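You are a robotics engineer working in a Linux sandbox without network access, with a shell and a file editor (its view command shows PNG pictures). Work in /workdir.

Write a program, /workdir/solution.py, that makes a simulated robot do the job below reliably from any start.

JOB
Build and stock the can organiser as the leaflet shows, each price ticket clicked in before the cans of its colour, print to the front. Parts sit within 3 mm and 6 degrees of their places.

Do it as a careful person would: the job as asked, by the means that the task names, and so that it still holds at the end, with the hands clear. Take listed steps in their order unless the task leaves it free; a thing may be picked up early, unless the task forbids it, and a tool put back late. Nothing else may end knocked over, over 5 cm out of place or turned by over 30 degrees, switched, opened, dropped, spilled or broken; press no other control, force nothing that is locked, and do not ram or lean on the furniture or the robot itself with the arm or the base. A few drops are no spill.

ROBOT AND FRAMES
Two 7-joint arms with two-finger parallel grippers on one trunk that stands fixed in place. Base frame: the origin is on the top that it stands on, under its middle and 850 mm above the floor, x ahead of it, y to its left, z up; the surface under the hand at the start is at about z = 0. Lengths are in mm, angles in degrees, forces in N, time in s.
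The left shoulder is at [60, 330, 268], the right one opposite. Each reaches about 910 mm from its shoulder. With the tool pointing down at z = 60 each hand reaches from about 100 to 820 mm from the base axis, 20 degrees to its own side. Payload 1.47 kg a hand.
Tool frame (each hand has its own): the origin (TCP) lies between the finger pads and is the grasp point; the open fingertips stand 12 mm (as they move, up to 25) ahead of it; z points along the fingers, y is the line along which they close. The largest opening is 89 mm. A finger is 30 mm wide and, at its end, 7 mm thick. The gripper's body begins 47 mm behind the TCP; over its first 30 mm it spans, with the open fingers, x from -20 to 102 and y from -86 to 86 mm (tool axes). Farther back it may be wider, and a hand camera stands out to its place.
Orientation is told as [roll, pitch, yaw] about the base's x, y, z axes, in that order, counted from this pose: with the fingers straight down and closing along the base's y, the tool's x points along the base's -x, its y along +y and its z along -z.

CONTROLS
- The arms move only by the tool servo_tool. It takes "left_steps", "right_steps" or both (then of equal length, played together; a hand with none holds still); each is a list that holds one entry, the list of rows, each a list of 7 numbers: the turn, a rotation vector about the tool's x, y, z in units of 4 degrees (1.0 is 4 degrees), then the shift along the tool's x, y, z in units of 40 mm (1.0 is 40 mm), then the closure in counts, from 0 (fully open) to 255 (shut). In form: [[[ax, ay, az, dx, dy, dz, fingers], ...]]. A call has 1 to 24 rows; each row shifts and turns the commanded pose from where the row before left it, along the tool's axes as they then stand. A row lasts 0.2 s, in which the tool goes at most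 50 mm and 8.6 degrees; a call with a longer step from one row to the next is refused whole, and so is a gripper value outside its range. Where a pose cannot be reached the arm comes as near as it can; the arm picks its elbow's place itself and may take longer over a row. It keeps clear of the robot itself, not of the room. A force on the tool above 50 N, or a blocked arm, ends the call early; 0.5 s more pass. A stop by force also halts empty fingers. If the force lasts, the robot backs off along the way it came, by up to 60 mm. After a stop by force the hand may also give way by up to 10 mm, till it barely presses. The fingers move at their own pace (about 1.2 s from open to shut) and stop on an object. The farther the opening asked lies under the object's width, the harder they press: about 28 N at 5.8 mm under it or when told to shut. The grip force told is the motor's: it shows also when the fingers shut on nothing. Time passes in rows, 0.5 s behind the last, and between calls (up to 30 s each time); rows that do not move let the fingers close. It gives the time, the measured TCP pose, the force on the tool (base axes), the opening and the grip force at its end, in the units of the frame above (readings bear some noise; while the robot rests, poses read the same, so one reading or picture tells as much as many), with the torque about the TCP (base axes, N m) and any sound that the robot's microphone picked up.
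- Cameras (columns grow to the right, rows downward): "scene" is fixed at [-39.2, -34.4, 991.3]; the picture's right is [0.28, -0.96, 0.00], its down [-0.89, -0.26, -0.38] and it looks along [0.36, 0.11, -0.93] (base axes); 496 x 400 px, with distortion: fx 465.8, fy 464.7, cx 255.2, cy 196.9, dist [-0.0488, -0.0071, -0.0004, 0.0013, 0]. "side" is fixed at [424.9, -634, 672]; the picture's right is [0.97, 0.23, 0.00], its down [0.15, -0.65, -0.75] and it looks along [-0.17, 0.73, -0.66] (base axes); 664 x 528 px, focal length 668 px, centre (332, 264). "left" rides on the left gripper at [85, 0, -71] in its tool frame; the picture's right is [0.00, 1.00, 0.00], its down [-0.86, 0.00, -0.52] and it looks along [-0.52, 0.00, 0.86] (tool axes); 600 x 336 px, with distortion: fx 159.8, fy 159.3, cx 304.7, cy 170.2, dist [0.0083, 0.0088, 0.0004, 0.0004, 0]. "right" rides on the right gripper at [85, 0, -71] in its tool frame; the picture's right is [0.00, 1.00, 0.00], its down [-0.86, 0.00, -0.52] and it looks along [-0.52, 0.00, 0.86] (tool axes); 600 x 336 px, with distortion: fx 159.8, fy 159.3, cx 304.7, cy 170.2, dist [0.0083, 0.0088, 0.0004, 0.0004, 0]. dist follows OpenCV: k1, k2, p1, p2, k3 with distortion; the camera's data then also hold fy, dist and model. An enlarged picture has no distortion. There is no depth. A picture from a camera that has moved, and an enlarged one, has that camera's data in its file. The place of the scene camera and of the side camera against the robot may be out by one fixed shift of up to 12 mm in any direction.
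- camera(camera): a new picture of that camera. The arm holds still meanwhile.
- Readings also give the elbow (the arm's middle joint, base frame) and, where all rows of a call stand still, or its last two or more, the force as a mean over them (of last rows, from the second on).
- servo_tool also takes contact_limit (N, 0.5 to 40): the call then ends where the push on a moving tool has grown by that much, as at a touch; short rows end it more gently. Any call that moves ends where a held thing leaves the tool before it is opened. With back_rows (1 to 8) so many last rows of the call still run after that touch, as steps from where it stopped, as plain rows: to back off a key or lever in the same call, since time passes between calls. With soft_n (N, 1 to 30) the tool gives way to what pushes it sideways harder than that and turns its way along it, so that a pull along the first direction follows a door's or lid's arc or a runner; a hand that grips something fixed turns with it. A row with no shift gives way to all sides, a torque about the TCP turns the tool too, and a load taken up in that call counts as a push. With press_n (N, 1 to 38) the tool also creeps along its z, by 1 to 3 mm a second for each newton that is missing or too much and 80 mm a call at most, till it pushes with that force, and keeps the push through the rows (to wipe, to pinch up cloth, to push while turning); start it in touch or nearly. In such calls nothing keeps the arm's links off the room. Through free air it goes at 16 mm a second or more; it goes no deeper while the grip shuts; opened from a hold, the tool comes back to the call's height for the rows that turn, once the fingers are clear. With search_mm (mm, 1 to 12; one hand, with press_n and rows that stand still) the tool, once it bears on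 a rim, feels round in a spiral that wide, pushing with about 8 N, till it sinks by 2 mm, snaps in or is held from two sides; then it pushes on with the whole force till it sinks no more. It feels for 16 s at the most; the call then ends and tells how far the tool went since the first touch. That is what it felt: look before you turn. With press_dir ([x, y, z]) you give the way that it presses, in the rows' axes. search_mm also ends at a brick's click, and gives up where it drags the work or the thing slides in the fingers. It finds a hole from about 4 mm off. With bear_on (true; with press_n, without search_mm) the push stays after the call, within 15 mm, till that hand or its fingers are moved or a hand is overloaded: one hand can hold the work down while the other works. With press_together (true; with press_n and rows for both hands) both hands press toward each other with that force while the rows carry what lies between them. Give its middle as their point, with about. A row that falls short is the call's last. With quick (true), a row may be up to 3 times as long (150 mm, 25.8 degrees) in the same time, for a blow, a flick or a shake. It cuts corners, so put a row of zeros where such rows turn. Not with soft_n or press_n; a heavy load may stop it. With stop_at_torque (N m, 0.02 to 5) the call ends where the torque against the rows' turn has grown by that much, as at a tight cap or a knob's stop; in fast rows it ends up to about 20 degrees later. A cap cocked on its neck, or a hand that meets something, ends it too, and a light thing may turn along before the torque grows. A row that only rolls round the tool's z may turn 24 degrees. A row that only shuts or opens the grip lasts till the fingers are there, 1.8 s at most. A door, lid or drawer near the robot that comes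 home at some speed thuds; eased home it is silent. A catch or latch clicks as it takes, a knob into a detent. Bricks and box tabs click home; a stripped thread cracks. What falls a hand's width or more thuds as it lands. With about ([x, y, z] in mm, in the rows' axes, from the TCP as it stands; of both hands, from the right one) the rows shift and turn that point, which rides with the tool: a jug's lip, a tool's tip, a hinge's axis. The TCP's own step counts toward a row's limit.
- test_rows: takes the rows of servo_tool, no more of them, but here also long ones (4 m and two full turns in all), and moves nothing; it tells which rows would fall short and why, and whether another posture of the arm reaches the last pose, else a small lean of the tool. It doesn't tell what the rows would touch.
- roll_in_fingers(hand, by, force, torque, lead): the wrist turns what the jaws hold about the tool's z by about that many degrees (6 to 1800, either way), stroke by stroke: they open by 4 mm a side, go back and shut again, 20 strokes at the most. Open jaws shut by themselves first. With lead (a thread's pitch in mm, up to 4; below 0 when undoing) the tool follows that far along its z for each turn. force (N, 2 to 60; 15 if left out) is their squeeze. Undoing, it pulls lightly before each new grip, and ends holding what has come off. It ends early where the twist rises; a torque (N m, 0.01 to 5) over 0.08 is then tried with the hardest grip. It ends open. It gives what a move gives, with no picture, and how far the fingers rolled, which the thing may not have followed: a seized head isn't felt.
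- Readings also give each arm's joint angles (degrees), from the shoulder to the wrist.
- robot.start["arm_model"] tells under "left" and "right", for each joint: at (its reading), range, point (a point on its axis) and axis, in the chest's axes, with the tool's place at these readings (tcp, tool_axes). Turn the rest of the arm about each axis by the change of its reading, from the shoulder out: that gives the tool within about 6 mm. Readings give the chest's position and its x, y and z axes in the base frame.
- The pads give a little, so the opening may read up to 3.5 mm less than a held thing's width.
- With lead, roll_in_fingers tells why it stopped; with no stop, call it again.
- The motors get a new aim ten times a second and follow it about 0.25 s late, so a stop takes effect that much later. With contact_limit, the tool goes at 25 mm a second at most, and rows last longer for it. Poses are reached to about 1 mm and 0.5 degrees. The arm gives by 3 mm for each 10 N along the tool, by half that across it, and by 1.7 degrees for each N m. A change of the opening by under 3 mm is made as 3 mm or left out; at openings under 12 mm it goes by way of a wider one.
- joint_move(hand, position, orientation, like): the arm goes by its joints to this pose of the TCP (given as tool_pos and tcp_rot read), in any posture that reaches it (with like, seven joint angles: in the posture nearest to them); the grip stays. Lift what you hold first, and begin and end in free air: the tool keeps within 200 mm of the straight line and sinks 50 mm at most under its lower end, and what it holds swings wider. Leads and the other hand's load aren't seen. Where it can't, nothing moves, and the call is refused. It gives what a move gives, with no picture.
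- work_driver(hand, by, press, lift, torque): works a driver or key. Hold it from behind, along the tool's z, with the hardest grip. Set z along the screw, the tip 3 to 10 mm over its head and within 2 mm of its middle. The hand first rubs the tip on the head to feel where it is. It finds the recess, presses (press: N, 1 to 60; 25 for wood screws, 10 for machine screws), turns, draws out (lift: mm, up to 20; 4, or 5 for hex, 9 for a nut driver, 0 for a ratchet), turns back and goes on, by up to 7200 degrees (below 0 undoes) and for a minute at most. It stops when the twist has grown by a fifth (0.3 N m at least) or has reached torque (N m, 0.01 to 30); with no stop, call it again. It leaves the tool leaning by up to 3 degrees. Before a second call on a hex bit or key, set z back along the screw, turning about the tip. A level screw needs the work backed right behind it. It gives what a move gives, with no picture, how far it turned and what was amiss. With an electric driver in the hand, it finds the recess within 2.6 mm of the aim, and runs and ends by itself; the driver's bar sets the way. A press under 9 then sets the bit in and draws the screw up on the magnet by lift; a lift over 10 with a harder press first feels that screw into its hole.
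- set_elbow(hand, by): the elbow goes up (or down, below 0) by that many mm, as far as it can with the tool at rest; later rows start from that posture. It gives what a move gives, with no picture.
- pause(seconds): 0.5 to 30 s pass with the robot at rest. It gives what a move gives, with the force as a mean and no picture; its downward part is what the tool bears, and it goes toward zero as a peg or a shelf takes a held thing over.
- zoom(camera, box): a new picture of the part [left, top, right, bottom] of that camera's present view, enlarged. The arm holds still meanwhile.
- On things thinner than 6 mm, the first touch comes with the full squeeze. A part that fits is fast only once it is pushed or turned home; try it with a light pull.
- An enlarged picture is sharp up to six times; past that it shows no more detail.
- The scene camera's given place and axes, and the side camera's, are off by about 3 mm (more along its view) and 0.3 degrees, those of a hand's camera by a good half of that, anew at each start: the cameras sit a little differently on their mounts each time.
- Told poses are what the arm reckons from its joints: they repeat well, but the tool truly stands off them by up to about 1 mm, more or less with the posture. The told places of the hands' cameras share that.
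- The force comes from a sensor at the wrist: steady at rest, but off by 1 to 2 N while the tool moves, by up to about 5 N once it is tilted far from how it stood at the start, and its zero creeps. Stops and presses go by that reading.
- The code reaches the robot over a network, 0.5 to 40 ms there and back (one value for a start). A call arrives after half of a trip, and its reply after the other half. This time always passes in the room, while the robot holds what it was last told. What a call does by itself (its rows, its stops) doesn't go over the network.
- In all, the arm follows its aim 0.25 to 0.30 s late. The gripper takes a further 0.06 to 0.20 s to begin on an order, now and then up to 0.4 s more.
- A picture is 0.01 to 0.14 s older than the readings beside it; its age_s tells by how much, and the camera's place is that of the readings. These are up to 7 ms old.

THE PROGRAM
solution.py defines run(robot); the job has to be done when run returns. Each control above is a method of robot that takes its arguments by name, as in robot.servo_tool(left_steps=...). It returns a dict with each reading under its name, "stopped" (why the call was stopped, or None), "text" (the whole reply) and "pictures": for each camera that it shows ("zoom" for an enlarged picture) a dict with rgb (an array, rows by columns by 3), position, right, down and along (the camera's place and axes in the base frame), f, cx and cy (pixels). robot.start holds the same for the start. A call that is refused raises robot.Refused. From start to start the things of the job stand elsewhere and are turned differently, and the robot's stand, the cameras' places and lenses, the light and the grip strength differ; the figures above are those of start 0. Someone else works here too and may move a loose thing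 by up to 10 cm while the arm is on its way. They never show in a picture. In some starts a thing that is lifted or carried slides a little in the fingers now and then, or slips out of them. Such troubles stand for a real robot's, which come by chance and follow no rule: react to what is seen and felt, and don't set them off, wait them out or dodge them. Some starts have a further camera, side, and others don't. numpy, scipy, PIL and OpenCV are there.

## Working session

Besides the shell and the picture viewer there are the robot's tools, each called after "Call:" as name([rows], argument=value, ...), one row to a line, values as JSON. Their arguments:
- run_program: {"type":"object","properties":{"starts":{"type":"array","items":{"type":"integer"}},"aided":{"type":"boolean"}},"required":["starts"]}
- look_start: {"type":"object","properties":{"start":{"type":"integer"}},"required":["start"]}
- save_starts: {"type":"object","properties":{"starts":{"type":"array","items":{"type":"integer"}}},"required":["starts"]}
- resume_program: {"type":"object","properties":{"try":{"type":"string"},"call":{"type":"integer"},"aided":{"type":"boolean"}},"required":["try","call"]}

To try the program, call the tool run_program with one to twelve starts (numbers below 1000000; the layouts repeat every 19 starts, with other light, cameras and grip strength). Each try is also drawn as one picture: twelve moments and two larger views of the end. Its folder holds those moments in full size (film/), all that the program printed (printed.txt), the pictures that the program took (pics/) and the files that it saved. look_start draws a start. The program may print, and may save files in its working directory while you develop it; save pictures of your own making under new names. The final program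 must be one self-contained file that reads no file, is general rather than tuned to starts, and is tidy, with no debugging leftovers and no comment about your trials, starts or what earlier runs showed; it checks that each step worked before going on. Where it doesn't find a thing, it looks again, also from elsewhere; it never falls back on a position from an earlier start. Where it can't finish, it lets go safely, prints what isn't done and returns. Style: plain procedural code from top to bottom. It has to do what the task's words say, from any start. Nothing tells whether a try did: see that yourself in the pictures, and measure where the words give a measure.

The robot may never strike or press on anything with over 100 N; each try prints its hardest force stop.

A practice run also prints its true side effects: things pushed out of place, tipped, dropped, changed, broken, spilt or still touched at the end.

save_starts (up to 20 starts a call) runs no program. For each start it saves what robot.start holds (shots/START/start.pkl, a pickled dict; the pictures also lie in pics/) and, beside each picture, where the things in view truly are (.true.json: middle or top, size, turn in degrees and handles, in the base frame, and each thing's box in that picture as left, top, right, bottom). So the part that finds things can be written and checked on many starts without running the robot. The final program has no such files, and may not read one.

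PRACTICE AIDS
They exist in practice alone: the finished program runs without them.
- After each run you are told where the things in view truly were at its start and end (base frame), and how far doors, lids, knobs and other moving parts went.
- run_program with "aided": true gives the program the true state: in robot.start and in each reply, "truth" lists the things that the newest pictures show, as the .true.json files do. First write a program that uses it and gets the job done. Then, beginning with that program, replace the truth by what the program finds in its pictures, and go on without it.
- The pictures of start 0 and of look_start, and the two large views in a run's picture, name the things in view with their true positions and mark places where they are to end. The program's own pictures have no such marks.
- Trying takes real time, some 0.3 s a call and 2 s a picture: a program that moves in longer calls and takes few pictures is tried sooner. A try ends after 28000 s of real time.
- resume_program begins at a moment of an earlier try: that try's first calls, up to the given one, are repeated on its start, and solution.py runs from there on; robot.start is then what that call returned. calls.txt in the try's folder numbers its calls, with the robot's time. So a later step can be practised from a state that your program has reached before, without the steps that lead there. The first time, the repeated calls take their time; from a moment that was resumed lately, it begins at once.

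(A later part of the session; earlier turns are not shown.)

View /workdir/v/a.png

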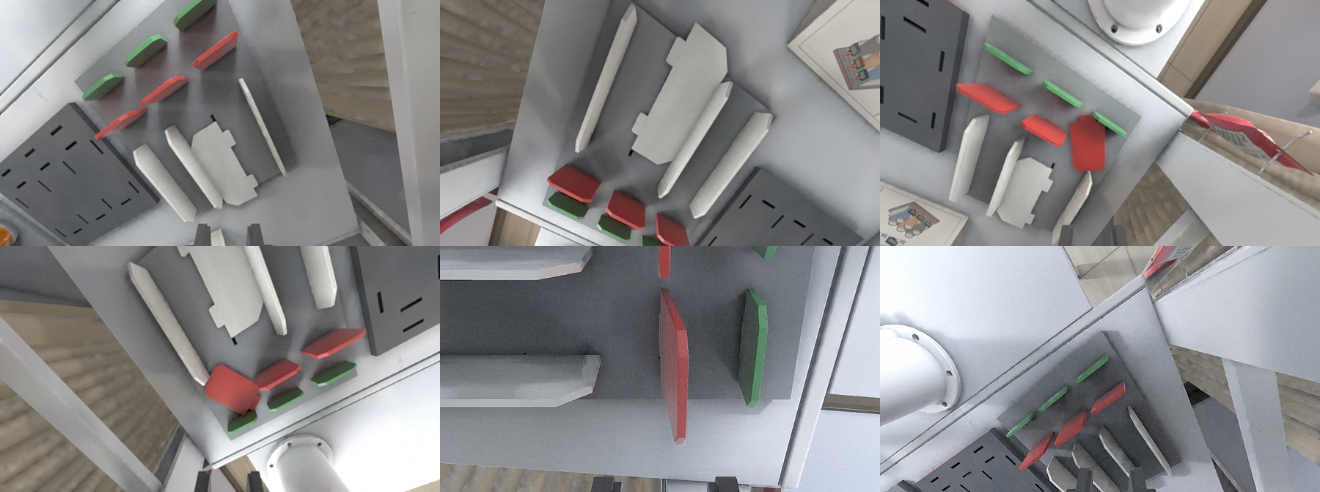

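```bash
cd /workdir && cat build.sh && wc -l src/*.py && cat src/a_model.py src/b_plan.py
```

```text
#!/bin/bash
# build.sh [final]
cd /workdir
if [ "$1" = final ]; then cat src/[a-e]_*.py | grep -v '# DEV$' > solution.py
else cat src/[a-e]_*.py src/z_dev.py > solution.py; fi
python3 -c "import ast;ast.parse(open('solution.py').read())" && wc -l solution.py
  340 src/a_model.py
  242 src/b_plan.py
  111 src/c_move.py
  368 src/d_see.py
  453 src/e_job.py
   47 src/z_dev.py
 1561 total
"""Build and stock the can organiser.

Lengths are in mm and angles in degrees. A pose is a 4 x 4 matrix in the robot's base frame.
A part's own frame lies in the middle of its body's lower face, x along its width and z up.
"""
from functools import lru_cache
from types import SimpleNamespace

import cv2
import numpy as np
from scipy.optimize import least_squares
from scipy.spatial.distance import cdist
from scipy.spatial.transform import Rotation

HANDS = ("left", "right")

# Width, thickness and height of each body, the cut at its top corners, and where its tabs are.
SIZES = {"tall stop": (52, 4, 75), "low stop": (52, 4, 40), "divider": (140, 4, 55),
         "ticket": (47.8, 7.4, 30), "can": (53, 53, 111)}
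CORNER_CUTS = {"tall stop": 8, "low stop": 8, "divider": 15, "ticket": 1}
TABS = {"tall stop": (0,), "low stop": (0,), "divider": (-40, 40), "ticket": (0,), "can": ()}
TAB_WIDTH, TAB_DEPTH = 24, 10
SLOT_SIZE = (24.6, 4.6)
RIM_RADIUS = 22.2
LABEL = (40.2, 2.8, 23.4)
LID_TAB = (13.4, 24, -6.5)
# Weights on red, green and blue that make a thing of each colour stand out from grey.
TINTS = {"red": (1, -0.5, -0.5), "green": (-0.7, 1, -0.3), "blue": (-0.8, 0, 0.8),
         "orange": (0.7, 0, -0.7), "white": (0.33, 0.33, 0.33), "black": (-0.33, -0.33, -0.33)}

# The organiser's base: x runs from its front edge to the back, y to the left.
BASE_SIZE = (190, 226, 18)
LANES = {"black": 66, "orange": 0, "blue": -66}
# The leaflet's steps in order: kind of part, colour, and x, y and yaw of its place on the base.
LEAFLET = (
    [("tall stop", "red", 62, y, -90) for y in (0, -66, 66)]
    + [("low stop", "green", -54, y, -90) for y in (-66, 0, 66)]
    + [("divider", "white", 8, y, 0) for y in (-99, -33, 33, 99)]
    + [("can", colour, 31.5, LANES[colour], 0) for colour in ("orange", "blue", "black")]
    + [("can", colour, -23.6, LANES[colour], 0) for colour in ("orange", "blue", "black")]
    + [("ticket", colour, -80, LANES[colour], -90) for colour in ("blue", "orange", "black")])

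# The rack that the plates come in, and the tray with the cans and tickets.
CARRIER_TOP = 16
RACK_SIZE = (270, 230, CARRIER_TOP)
RACK_SLOTS = ([("tall stop", "red", -58, y, -90) for y in (-72, 0, 72)]
              + [("low stop", "green", -103, y, -90) for y in (-72, 0, 72)]
              + [("divider", "white", 47, y, 0) for y in (-84, -28, 28, 84)])
TICKET_PITCH = 72

# Furniture and goods to keep clear of, as two corners of a box, counted from the rack's middle.
KEEP_OUT = [
    ((-148, 193, 0), (400, 253, 1000)),      # side frame of the shelf
    ((-198, 173, 0), (-143, 273, 180)),      # packets that hang on it
    ((-800, 305, 0), (400, 400, 1000)),      # curtain
    ((322, -1200, 0), (420, 253, 1000)),     # back rail and wall
    ((-5, -1200, 0), (330, -665, 280)),      # bottles
    ((-125, -1200, 0), (0, -720, 135)),      # other cans
    ((147, -505, 0), (330, 0, 60)),          # the leaning leaflet, in steps
    ((175, -505, 0), (330, 0, 130)),
    ((210, -505, 0), (330, 0, 200)),
    ((245, -505, 0), (330, 0, 275))]
# Room to leave to the furniture and to the idle arm: as wanted, and at the least.
MARGINS = ((15, 22), (3, 18))

# The arms: shoulder, step from each joint to the next, joint ranges, and capsules round the links
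# of the left arm (link, two ends in that link's frame, radius). The right arm is its mirror image.
SHOULDERS = {"left": (60, 330, 268), "right": (60, -330, 268)}
JOINT_STEPS = [(0, 0, 0), (0, 0, 0), (0, 0, 293), (52.5, 0, 0), (-77.5, 0, 342.5), (0, 0, 0),
               (-76, 0, 97)]
TOOL_LENGTH = 149.9
JOINT_LOW = np.array([-170, -110, -150, 15, -130, -60, -171])
JOINT_HIGH = np.array([170, 110, 150, 176, 130, 150, 171])
LINK_CAPSULES = [
    (0, (0, 0, -100), (0, 0, 0), 50), (0, (0, 10, 0), (0, -50, 0), 50),
    (1, (0, -85, 0), (0, -85, 90), 52), (1, (0, -85, 100), (0, 0, 130), 50),
    (1, (0, 0, 130), (0, 0, 200), 48),
    (2, (0, 0, -93), (52, 0, 0), 48), (2, (52, 0, 0), (52, 30, 0), 48),
    (3, (0, 75, 0), (-67, 70, 57), 48), (3, (-77, 70, 67), (-77, 0, 77), 46),
    (3, (-77, 0, 77), (-77, 0, 177), 46),
    (4, (0, 0, -165), (0, 55, -75), 40), (4, (0, 55, -75), (0, 70, 0), 34),
    (5, (0, 40, 0), (0, -10, 0), 40), (5, (0, 0, 0), (-76, 0, 5), 42),
    (5, (-76, 0, -5), (-76, 0, 95), 42)]
FULL_GAP, GAP_PER_COUNT, SHUT = 88.7, 0.348, 255
# How far a held part may have slid down in the fingers.
SAG = 10


# ---------------------------------------------------------------------------------------------
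# Poses

def shift(x=0.0, y=0.0, z=0.0):
    pose = np.eye(4)
    pose[:3, 3] = x, y, z
    return pose


def turn(axis, degrees):
    pose = np.eye(4)
    pose[:3, :3] = Rotation.from_euler(axis, degrees, degrees=True).as_matrix()
    return pose


def upright(x, y, z, yaw=0.0):
    return shift(x, y, z) @ turn("z", yaw)


def nudge(values):
    """The pose for a shift (three numbers) and a rotation vector in degrees (three more)."""
    pose = shift(*values[:3])
    pose[:3, :3] = Rotation.from_rotvec(np.radians(values[3:6])).as_matrix()
    return pose


def inverse(pose):
    return np.linalg.inv(pose)


def transform(pose, points):
    """Points carried by a pose, or by each of a stack of poses."""
    rotation = np.swapaxes(pose[..., :3, :3], -1, -2)
    return np.asarray(points, float) @ rotation + pose[..., None, :3, 3]


def yaw_of(pose):
    return np.degrees(np.arctan2(pose[1, 0], pose[0, 0]))


def wrapped(degrees):
    return (np.asarray(degrees) + 180) % 360 - 180


def apart(a, b):
    """Distance and angle between two poses."""
    angle = Rotation.from_matrix(a[:3, :3].T @ b[:3, :3]).magnitude()
    return np.linalg.norm(a[:3, 3] - b[:3, 3]), np.degrees(angle)


DOWN = turn("y", 180)


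# ---------------------------------------------------------------------------------------------
# Kinematics

def link_frames(hand, joints):
    """Poses of the seven links and the tool, for each row of joint angles."""
    angles = np.radians(np.atleast_2d(joints))
    frame, frames = shift(*SHOULDERS[hand]), []
    for i, step in enumerate(JOINT_STEPS):
        a, b = (2, 0) if i % 2 else (0, 1) if hand == "right" else (1, 0)
        link = np.tile(shift(*step), (len(angles), 1, 1))
        link[:, a, a] = link[:, b, b] = np.cos(angles[:, i])
        link[:, b, a] = np.sin(angles[:, i])
        link[:, a, b] = -link[:, b, a]
        frame = frame @ link
        frames.append(frame)
    frames.append(frame @ shift(z=TOOL_LENGTH) @ np.diag([-1, -1, 1, 1]))
    return np.stack(frames, 1)


def follow(hand, joints, goals, rounds):
    """Bring each posture to its goal pose by least joint motion, as the servo does.

    Returns the joint angles, whether the goal was reached, and how far from singular the arm is.
    """
    joints = np.array(joints, float)
    lever, side = 300.0, 1 if hand == "right" else -1
    for _ in range(rounds + 1):
        frames = link_frames(hand, joints)
        tool = frames[:, 7]
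        axes = side * frames[:, :7, :3, 2]
        axes[:, 1::2] = frames[:, 1:7:2, :3, 1]
        arms = (tool[:, None, :3, 3] - frames[:, :7, :3, 3]) / lever
        jacobian = np.concatenate([np.cross(axes, arms), axes], 2)
        twist = Rotation.from_matrix(goals[..., :3, :3] @ np.swapaxes(tool[:, :3, :3], 1, 2))
        error = np.c_[(goals[..., :3, 3] - tool[:, :3, 3]) / lever, twist.as_rotvec()]
        square = np.swapaxes(jacobian, 1, 2) @ jacobian
        step = (jacobian @ np.linalg.solve(square + 1e-3 * np.eye(6), error[..., None]))[..., 0]
        joints += np.degrees(step / np.maximum(1, 2 * np.abs(step).max(1, keepdims=True)))
    agility = np.sqrt(np.abs(np.linalg.eigvalsh(square)[:, 0]))
    return joints, np.abs(error).max(1) < 2e-3, agility


def in_range(joints):
    return ((joints > JOINT_LOW) & (joints < JOINT_HIGH)).all(-1)


def postures(hand, goal, count=28):
    """Joint angles that reach a pose, with the elbow in many different places."""
    rng = np.random.default_rng(0)
    wrist = transform(goal, [(0, 0, -240)])[0] - SHOULDERS[hand]
    heading = np.degrees(np.arctan2(wrist[1], wrist[0])) * (1 if hand == "right" else -1)
    swing = np.linspace(-110, 110, count)
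    seeds = np.tile([heading, 0, 0, 115, 0, 70, 0], (count, 1)).astype(float)
    seeds[:, 0] += swing
    seeds[:, 1] += rng.uniform(-50, 40, count)
    seeds[:, 2] -= swing * rng.uniform(0.3, 1.1, count)
    spin = yaw_of(inverse(link_frames(hand, seeds[count // 2])[0, 7]) @ goal)
    seeds[:, 6] = spin if hand == "right" else -spin
    joints, reached, _ = follow(hand, seeds, goal, 18)
    joints = wrapped(joints[reached])
    return joints[in_range(joints)]


# ---------------------------------------------------------------------------------------------
# Clearance: the robot is a set of balls, everything else a set of boxes and upright cylinders

@lru_cache(None)
def ball_row(start, end, radius, spacing):
    count = int(np.ceil(np.linalg.norm(np.subtract(end, start)) / spacing)) + 1
    return np.c_[np.linspace(start, end, count), np.full(count, radius)]


def link_balls(hand, frames, links=range(6)):
    """Centres and radii of the balls round these links, for each posture."""
    mirror = (1, 1 if hand == "left" else -1, 1)
    rows = [(link, ball_row(start, end, radius, 40))
            for link, start, end, radius in LINK_CAPSULES if link in links]
    centres = [transform(frames[:, link], balls[:, :3] * mirror) for link, balls in rows]
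    return np.concatenate(centres, 1), np.concatenate([balls[:, 3] for _, balls in rows])


def fingertip(gap):
    """How far the fingertips stand ahead of the TCP at this opening."""
    return 24.5 - 12.5 * (max(gap - 25, 0) / 64) ** 2


@lru_cache(None)
def tool_balls(gap):
    """Balls round the gripper and its camera, in the tool's frame."""
    tip, half = fingertip(gap), gap / 2
    rows = [ball_row((0, -34, -66), (0, 34, -66), 19, 17),
            ball_row((0, -26, -90), (0, 26, -90), 27, 26),
            ball_row((0, -14, -120), (0, 14, -120), 38, 28),
            ball_row((0, 0, -150), (0, 0, -200), 42, 50),
            ball_row((-42, 0, -93), (-42, 0, -106), 16, 13),
            ball_row((40, 0, -100), (78, 0, -88), 14, 19),
            ball_row((88, 0, -78), (97, 0, -84), 17, 10)]
    for side in (-1, 1):
        pad, rib = side * (half + 3.3), side * (half + 8.5)
        for z in (tip - 3.3, tip - 13, tip - 24):
            rows.append(ball_row((-12.7, pad, z), (12.7, pad, z), 3.3, 6.5))
        for z in (tip - 11, tip - 22):
            rows.append(ball_row((-5, rib, z), (5, rib, z), 4, 10))
        rows.append(ball_row((0, side * (half + 8), -24), (0, side * (34 + 0.43 * gap), -45), 15, 14))
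    return np.concatenate(rows)


def load_balls(kind, in_hand):
    """Balls along the lower edge of a held part, in the tool's frame."""
    width = SIZES[kind][0]
    if kind == "can":
        balls = np.r_[[(20 * np.cos(a), 20 * np.sin(a), 6, 6.5) for a in np.arange(0, 6.2, 0.785)],
                      ball_row((0, 0, 27), (0, 0, 80), 26.5, 27)]
    else:
        balls = ball_row((4 - width / 2, 0, 4 - TAB_DEPTH), (width / 2 - 4, 0, 4 - TAB_DEPTH), 4, 15)
    return np.c_[transform(in_hand @ shift(z=-SAG), balls[:, :3]), balls[:, 3]]


def block(pose, size, radius=0.0):
    """An obstacle that stands on a pose, with its upright edges rounded by the radius."""
    half = np.array(size, float) / 2
    centre = pose @ shift(z=half[2])
    return SimpleNamespace(inward=inverse(centre), half=half - (radius, radius, 0), radius=radius,
                           middle=centre[:3, 3], extent=np.abs(centre[:3, :3]) @ half)


def box(low, high):
    middle = np.add(low, high) / 2
    return block(shift(middle[0], middle[1], low[2]), np.subtract(high, low))


def part_block(part, spread=0.0):
    width, thickness, height = SIZES[part.kind]
    radius = spread + (width / 2 if part.kind == "can" else 0)
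    return block(part.pose, (width + 2 * spread, thickness + 2 * spread, height), radius)


def stand_blocks():
    """The table top, the camera mast with its foot, and the arms' pedestals."""
    found = [box((-900, -1500, -100), (1200, 1500, 0)),
             box((-110, -28, 0), (65, 28, 105)), block(shift(), (92, 92, 95), 46),
             block(shift(12, -4, 100) @ turn("y", -15.3), (70, 70, 900), 35)]
    for x, y, _ in SHOULDERS.values():
        found += [block(shift(x, y), (130, 130, 168), 65), block(shift(x, y), (150, 150, 30), 75)]
    return found


def obstacles(cell, without=None, spread=0.0):
    """The robot's stand, the furniture and the things of the job, as far as they are known."""
    found = stand_blocks() + [box(cell.anchor + low - cell.margins[0], cell.anchor + high + cell.margins[0])
                              for low, high in KEEP_OUT if cell.anchor is not None]
    if cell.base is not None:
        found.append(block(cell.base @ shift(z=-BASE_SIZE[2]), BASE_SIZE))
    return found + [part_block(part, spread) for part in cell.parts if part is not without]


def gaps(blocks, centres, radii):
    """For each set of balls, its gap to each of the obstacles, up to 60 mm."""
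    found = np.full((len(centres), len(blocks)), 60.0)
    low, high = (centres - radii[:, None]).min((0, 1)), (centres + radii[:, None]).max((0, 1))
    for i, item in enumerate(blocks):
        if (np.abs(np.clip(item.middle, low, high) - item.middle) - item.extent).max() > 60:
            continue
        x, y, z = (np.abs(transform(item.inward, centres.reshape(-1, 3))) - item.half).T
        flat = (np.sqrt(np.maximum(x, 0) ** 2 + np.maximum(y, 0) ** 2)
                + np.minimum(np.maximum(x, y), 0) - item.radius)
        gap = np.sqrt(np.maximum(flat, 0) ** 2 + np.maximum(z, 0) ** 2) + np.minimum(np.maximum(flat, z), 0)
        found[:, i] = np.minimum((gap.reshape(len(centres), -1) - radii).min(1), 60)
    return found


def tool_gaps(blocks, poses, balls):
    return gaps(blocks, transform(poses, balls[:, :3]), balls[:, 3])


def arm_gaps(blocks, hand, joints, idle):
    """For each posture, the arm's gaps to the obstacles, to its own shoulder and to the idle arm."""
    frames = link_frames(hand, joints)
    centres, radii = link_balls(hand, frames, range(1, 6))
    body = tool_balls(50)
    body = body[body[:, 3] > 10]
    whole = np.concatenate([centres, transform(frames[:, 7], body[:, :3])], 1)
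    sizes = np.r_[radii, body[:, 3]]
    other_arm = (cdist(whole.reshape(-1, 3), idle[:, :3]) - idle[:, 3]).min(1).reshape(len(whole), -1)
    shoulder, shoulder_radii = link_balls(hand, frames, (0, 1))
    wrist = len(link_balls(hand, frames[:1], (1, 2, 3))[1]) + 2
    own = np.linalg.norm(whole[:, wrist:, None] - shoulder[:, None], axis=3) - shoulder_radii
    return np.c_[gaps(blocks, centres, radii), (own.min(2) - sizes[wrist:]).min(1) - 10,
                 (other_arm - sizes).min(1)]


def arm_as_balls(cell, hand, joints):
    """An idle arm as balls, with the room that the robot keeps round it."""
    frames = link_frames(hand, joints)
    centres, radii = link_balls(hand, frames)
    balls = tool_balls(FULL_GAP)
    balls = balls[balls[:, 3] > 10]
    centres = np.r_[centres[0], transform(frames[0, 7], balls[:, :3])]
    return np.c_[centres, np.r_[radii, balls[:, 3]] + cell.margins[1]]


# ---------------------------------------------------------------------------------------------
# Planning

def other(hand):
    return "left" if hand == "right" else "right"


def travel_time(a, b):
    change = np.abs(a - b)
    return (change.max(-1) + 0.15 * change.sum(-1)) / 60


def route(cell, hand, start, goal):
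    """Postures to pass on the way to the goal, each reached by a straight joint move, or None."""
    held = cell.held[hand]
    blocks = obstacles(cell, held and held.part, spread=12)
    idle = arm_as_balls(cell, other(hand), joints_of(cell, other(hand)))
    balls = tool_balls(round(float(reading(cell, hand, "finger_gap"))))
    if held:
        balls = np.r_[balls, load_balls(held.part.kind, held.in_hand)]

    def spare(joints):
        tools = link_frames(hand, joints)[:, 7]
        return np.c_[tool_gaps(blocks, tools, balls) - 8, arm_gaps(blocks, hand, joints, idle) - 15]

    def free(a, b):
        joints = np.linspace(a, b, int(np.abs(a - b).max() / 3) + 3)
        allowed = np.minimum(spare(joints[[0, -1]]).min(0), 0) - 2
        return all((spare(some) > allowed).all() for some in (joints[1::5], joints))

    if free(start, goal):
        return [goal]
    rng = np.random.default_rng(0)
    share = rng.uniform(0, 1, (400, 1))
    stops = start + share * (goal - start) + rng.normal(size=(400, 7)) * rng.uniform(4, 35, (400, 1))
    for end in (start, goal):
        raised = np.array([shift(z=z) for z in (40, 90, 150)]) @ link_frames(hand, end)[0, 7]
        stops = np.r_[stops, follow(hand, [end] * 3, raised, 8)[0]]
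    stops = stops[in_range(stops) & (link_frames(hand, stops)[:, 7, 2, 2] < -0.5)]
    stops = stops[spare(stops).min(1) > 8]
    stops = stops[np.argsort(travel_time(start, stops) + travel_time(stops, goal))][:120]
    from_start, to_goal = [], []
    for stop in stops:
        first, second = free(start, stop), free(stop, goal)
        if first and second:
            return [stop, goal]
        from_start += [stop] * first
        to_goal += [stop] * second
    pairs = sorted(((a, b) for a in from_start for b in to_goal), key=lambda pair: travel_time(*pair))
    return next(([a, b, goal] for a, b in pairs[:120] if free(a, b)), None)


def stances(blocks, hand, idle, pose, height):
    """Postures this high over a pose from which the servo can come straight down to it, with costs."""
    top = joints = postures(hand, shift(z=height) @ pose)
    fine, cost = np.ones(len(top), bool), np.zeros(len(top))
    for z in np.linspace(height, 0, int(np.ceil(height / 45)) + 1):
        if not fine.any():
            return top[:0], cost[:0]
        joints, reached, agility = follow(hand, joints, shift(z=z) @ pose, 3)
        room = arm_gaps(blocks, hand, joints, idle).min(1)
        fine &= reached & in_range(joints) & (room > 6) & (agility > 0.06)
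        margin = np.minimum(joints - JOINT_LOW, JOINT_HIGH - joints).min(1)
        cost = np.maximum(cost, np.maximum(45 - room, 0) ** 2 / 150 + np.maximum(0.2 - agility, 0) * 40
                          + np.maximum(8 - margin, 0) / 4 + np.abs(joints[:, [2, 4]]).sum(1) / 90)
    return top[fine], cost[fine]


def rest_posture(cell, hand):
    """A high posture as far out as there is room, with the bulge of the shoulder turned to the back."""
    blocks = obstacles(cell)
    joints = np.array([(85, -8, heading - 85, 85, 0, 95, -130) for heading in range(-25, 30, 5)], float)
    frames = link_frames(hand, joints)
    room = np.minimum(gaps(blocks, *link_balls(hand, frames, range(2, 6))),
                      tool_gaps(blocks, frames[:, 7], tool_balls(FULL_GAP))).min(1)
    return joints[np.argmax(np.minimum(room, 50))]


def grasp(kind, spin, lean):
    """The tool's pose in the part's frame, leaning about the line along which the fingers close."""
    if kind == "ticket":
        # By its two ends, and a little to the front, where the dividers leave room.
        hold = upright(0, -4, SIZES[kind][2] + 2, spin + 90)
    else:
        hold = upright(0, 0, SIZES[kind][2] - 14, spin)
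    return hold @ turn("y", lean) @ DOWN @ shift(z=-10)


def leans(kind):
    sizes = (7, 10, 14, 20, 30) if kind == "ticket" else (15, 30, 45)
    return [0] + [side * size for size in sizes for side in (1, -1)]


def grip_width(kind):
    return SIZES[kind][0 if kind == "ticket" else 1]


def open_gap(kind):
    return grip_width(kind) + {"can": 10, "ticket": 12}.get(kind, 18)


def release_gap(kind):
    return grip_width(kind) + {"can": 6, "ticket": 6}.get(kind, 12)


def carry_height(cell, part):
    """How far a part is lifted to pass over everything between its two places."""
    tallest = max(SIZES[item.kind][2] for item in cell.parts
                  if item.kind != "can" or part.kind in ("can", "ticket"))
    return tallest + 16 + (0 if part.kind == "can" else TAB_DEPTH)


def spins_of(kind):
    return np.arange(0, 360, 7.5 if kind == "can" else 180)


def stations(cell, hand, part, tools, gap, wanted=()):
    """Ways to stand over these poses of the tool, one for each spin of a part: spin, posture and cost."""
    blocks, spins, balls = obstacles(cell, part), spins_of(part.kind), tool_balls(gap)
    idle = arm_as_balls(cell, other(hand), cell.rest[other(hand)])
    room = np.min([tool_gaps(blocks, shift(z=z) @ np.array(tools), balls) for z in (0, 12, 30, 60)], (0, 2))
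    penalty = np.maximum(9 - room, 0) ** 2 / 5
    chosen, found = [], []
    for i in np.argsort(-room):
        if room[i] > 1.5 and (spins[i] % 180 in wanted or all(abs(wrapped(spins[i] - spin)) > 25 for spin in chosen)):
            chosen.append(spins[i])
            joints, cost = stances(blocks, hand, idle, tools[i], carry_height(cell, part))
            found += [(spins[i], *q, c + penalty[i]) for q, c in zip(joints, cost)
                      if all(np.abs(q - failed).max() > 12 for failed in cell.failed[hand])]
    return np.reshape(found, (-1, 9))


def turning_cost(kind, angles):
    """Plates and cans look the same when turned half round, but a ticket is printed on one face only."""
    if kind == "ticket":
        return (angles % 360 != 0) * 1e6
    return (angles % 180 != 0) * 20


def plan_transfer(cell, part, seat, deeper=0):
    """Choose the hand, the grasp and the posture for taking a part that is to go to a pose, or None."""
    best = None
    for lean in leans(part.kind):
        grasps = shift(z=-deeper) @ np.array([grasp(part.kind, spin, lean) for spin in spins_of(part.kind)])
        for hand in sorted(HANDS, key=lambda name: name != cell.active):
            effort = abs(lean) / 5 + (hand != cell.active) * 3
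            if best and best.cost < effort + 9:
                continue
            puts = stations(cell, hand, part, seat @ grasps, release_gap(part.kind))
            if not len(puts):
                continue
            picks = stations(cell, hand, part, part.pose @ grasps, open_gap(part.kind), puts[:, 0] % 180)
            if not len(picks):
                continue
            cost = (effort + turning_cost(part.kind, picks[:, None, 0] - puts[:, 0])
                    + (picks[:, 8] + travel_time(joints_of(cell, hand), picks[:, 1:8]))[:, None]
                    + puts[:, 8] + travel_time(picks[:, None, 1:8], puts[:, 1:8]))
            i, j = np.unravel_index(np.argmin(cost), cost.shape)
            if cost[i, j] < (best.cost if best else 1e3):
                best = SimpleNamespace(part=part, hand=hand, cost=cost[i, j], posture=picks[i, 1:8],
                                       grasp=shift(z=-deeper) @ grasp(part.kind, picks[i, 0], lean), stopover=None)
                best.lean, best.put, best.spin = lean, puts[j, 1:8], picks[i, 0] - puts[j, 0]  # DEV
    return best


def plan_delivery(cell, hand, seat):
    """The spin that the held part will have at a pose, and the posture over it, or None."""
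    held = cell.held[hand]
    tools = [seat @ turn("z", spin) @ inverse(held.in_hand) for spin in spins_of(held.part.kind)]
    puts = stations(cell, hand, held.part, tools, release_gap(held.part.kind), wanted=[0])
    cost = puts[:, 8] + turning_cost(held.part.kind, puts[:, 0]) + travel_time(joints_of(cell, hand), puts[:, 1:8])
    if len(puts) and cost.min() < 1e3:
        return puts[np.argmin(cost), 0], puts[np.argmin(cost), 1:8]
    return None


def seat_pose(base, step):
    _, _, x, y, yaw = LEAFLET[step]
    return base @ upright(x, y, 0, yaw)


def spare_parts(cell, step):
    """The loose parts that would do for a step: one that is on the base, else the farthest first."""
    parts = [part for part in cell.parts if part.step is None and (part.kind, part.colour) == LEAFLET[step][:2]]
    return ([part for part in parts if apart(part.pose, cell.base)[0] < 120]
            or sorted(parts, key=lambda part: -apart(part.pose, cell.base)[0]))


def imagine(cell, **changes):
    return SimpleNamespace(**{**vars(cell), **changes})


def plan_stopover(cell, part, seat):
    """Plan to bring a part to a vacated slot from which it can be taken to its seat, or None."""
    for slot in [pose for kind, pose in cell.vacated if kind == part.kind]:
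        if all(apart(slot, item.pose)[0] > 30 for item in cell.parts):
            moved = SimpleNamespace(kind=part.kind, pose=slot)
            later = imagine(cell, parts=[moved if item is part else item for item in cell.parts])
            plan = plan_transfer(later, moved, seat) and plan_transfer(cell, part, slot)
            if plan:
                plan.stopover = slot
                return plan
    return None


def plan_step(cell, step):
    """Plan the next move for a step, with as much room to the furniture as can be had, or None."""
    for cell.margins in MARGINS:
        for planner in (plan_transfer, plan_stopover):
            for part in spare_parts(cell, step):
                plan = planner(cell, part, seat_pose(cell.base, step))
                if plan:
                    return plan
    return None


def hardest_step(cell, base, limit):
    """The cost of the hardest outer part that is still to come, were the base at this pose."""
    worst = 0
    for step in reversed(range(len(LEAFLET))):
        kind, _, _, y, _ = LEAFLET[step]
        spare = spare_parts(cell, step)[-1:]
        if spare and kind != "can" and abs(y) >= 66 and worst < limit:
            built = [SimpleNamespace(kind=LEAFLET[i][0], pose=seat_pose(base, i)) for i in range(step)]
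            plan = plan_transfer(imagine(cell, base=base, parts=built + spare), spare[0], seat_pose(base, step))
            worst = max(worst, plan.cost if plan else np.inf)
    return worst


def best_slide(cell):
    """How far ahead the base has to be slid so that the hands can reach all of its places."""
    best, lowest = 0, np.inf
    for distance in (0, 25, -25, 45, -45, 70, 100):
        if lowest < 22 or abs(distance) > 45 and lowest < np.inf:
            break
        cost = hardest_step(cell, shift(distance) @ cell.base, lowest - 4)
        if cost < lowest - 4:
            best, lowest = distance, cost
        log(cell, "   slide", distance, cost)  # DEV
    return best
```

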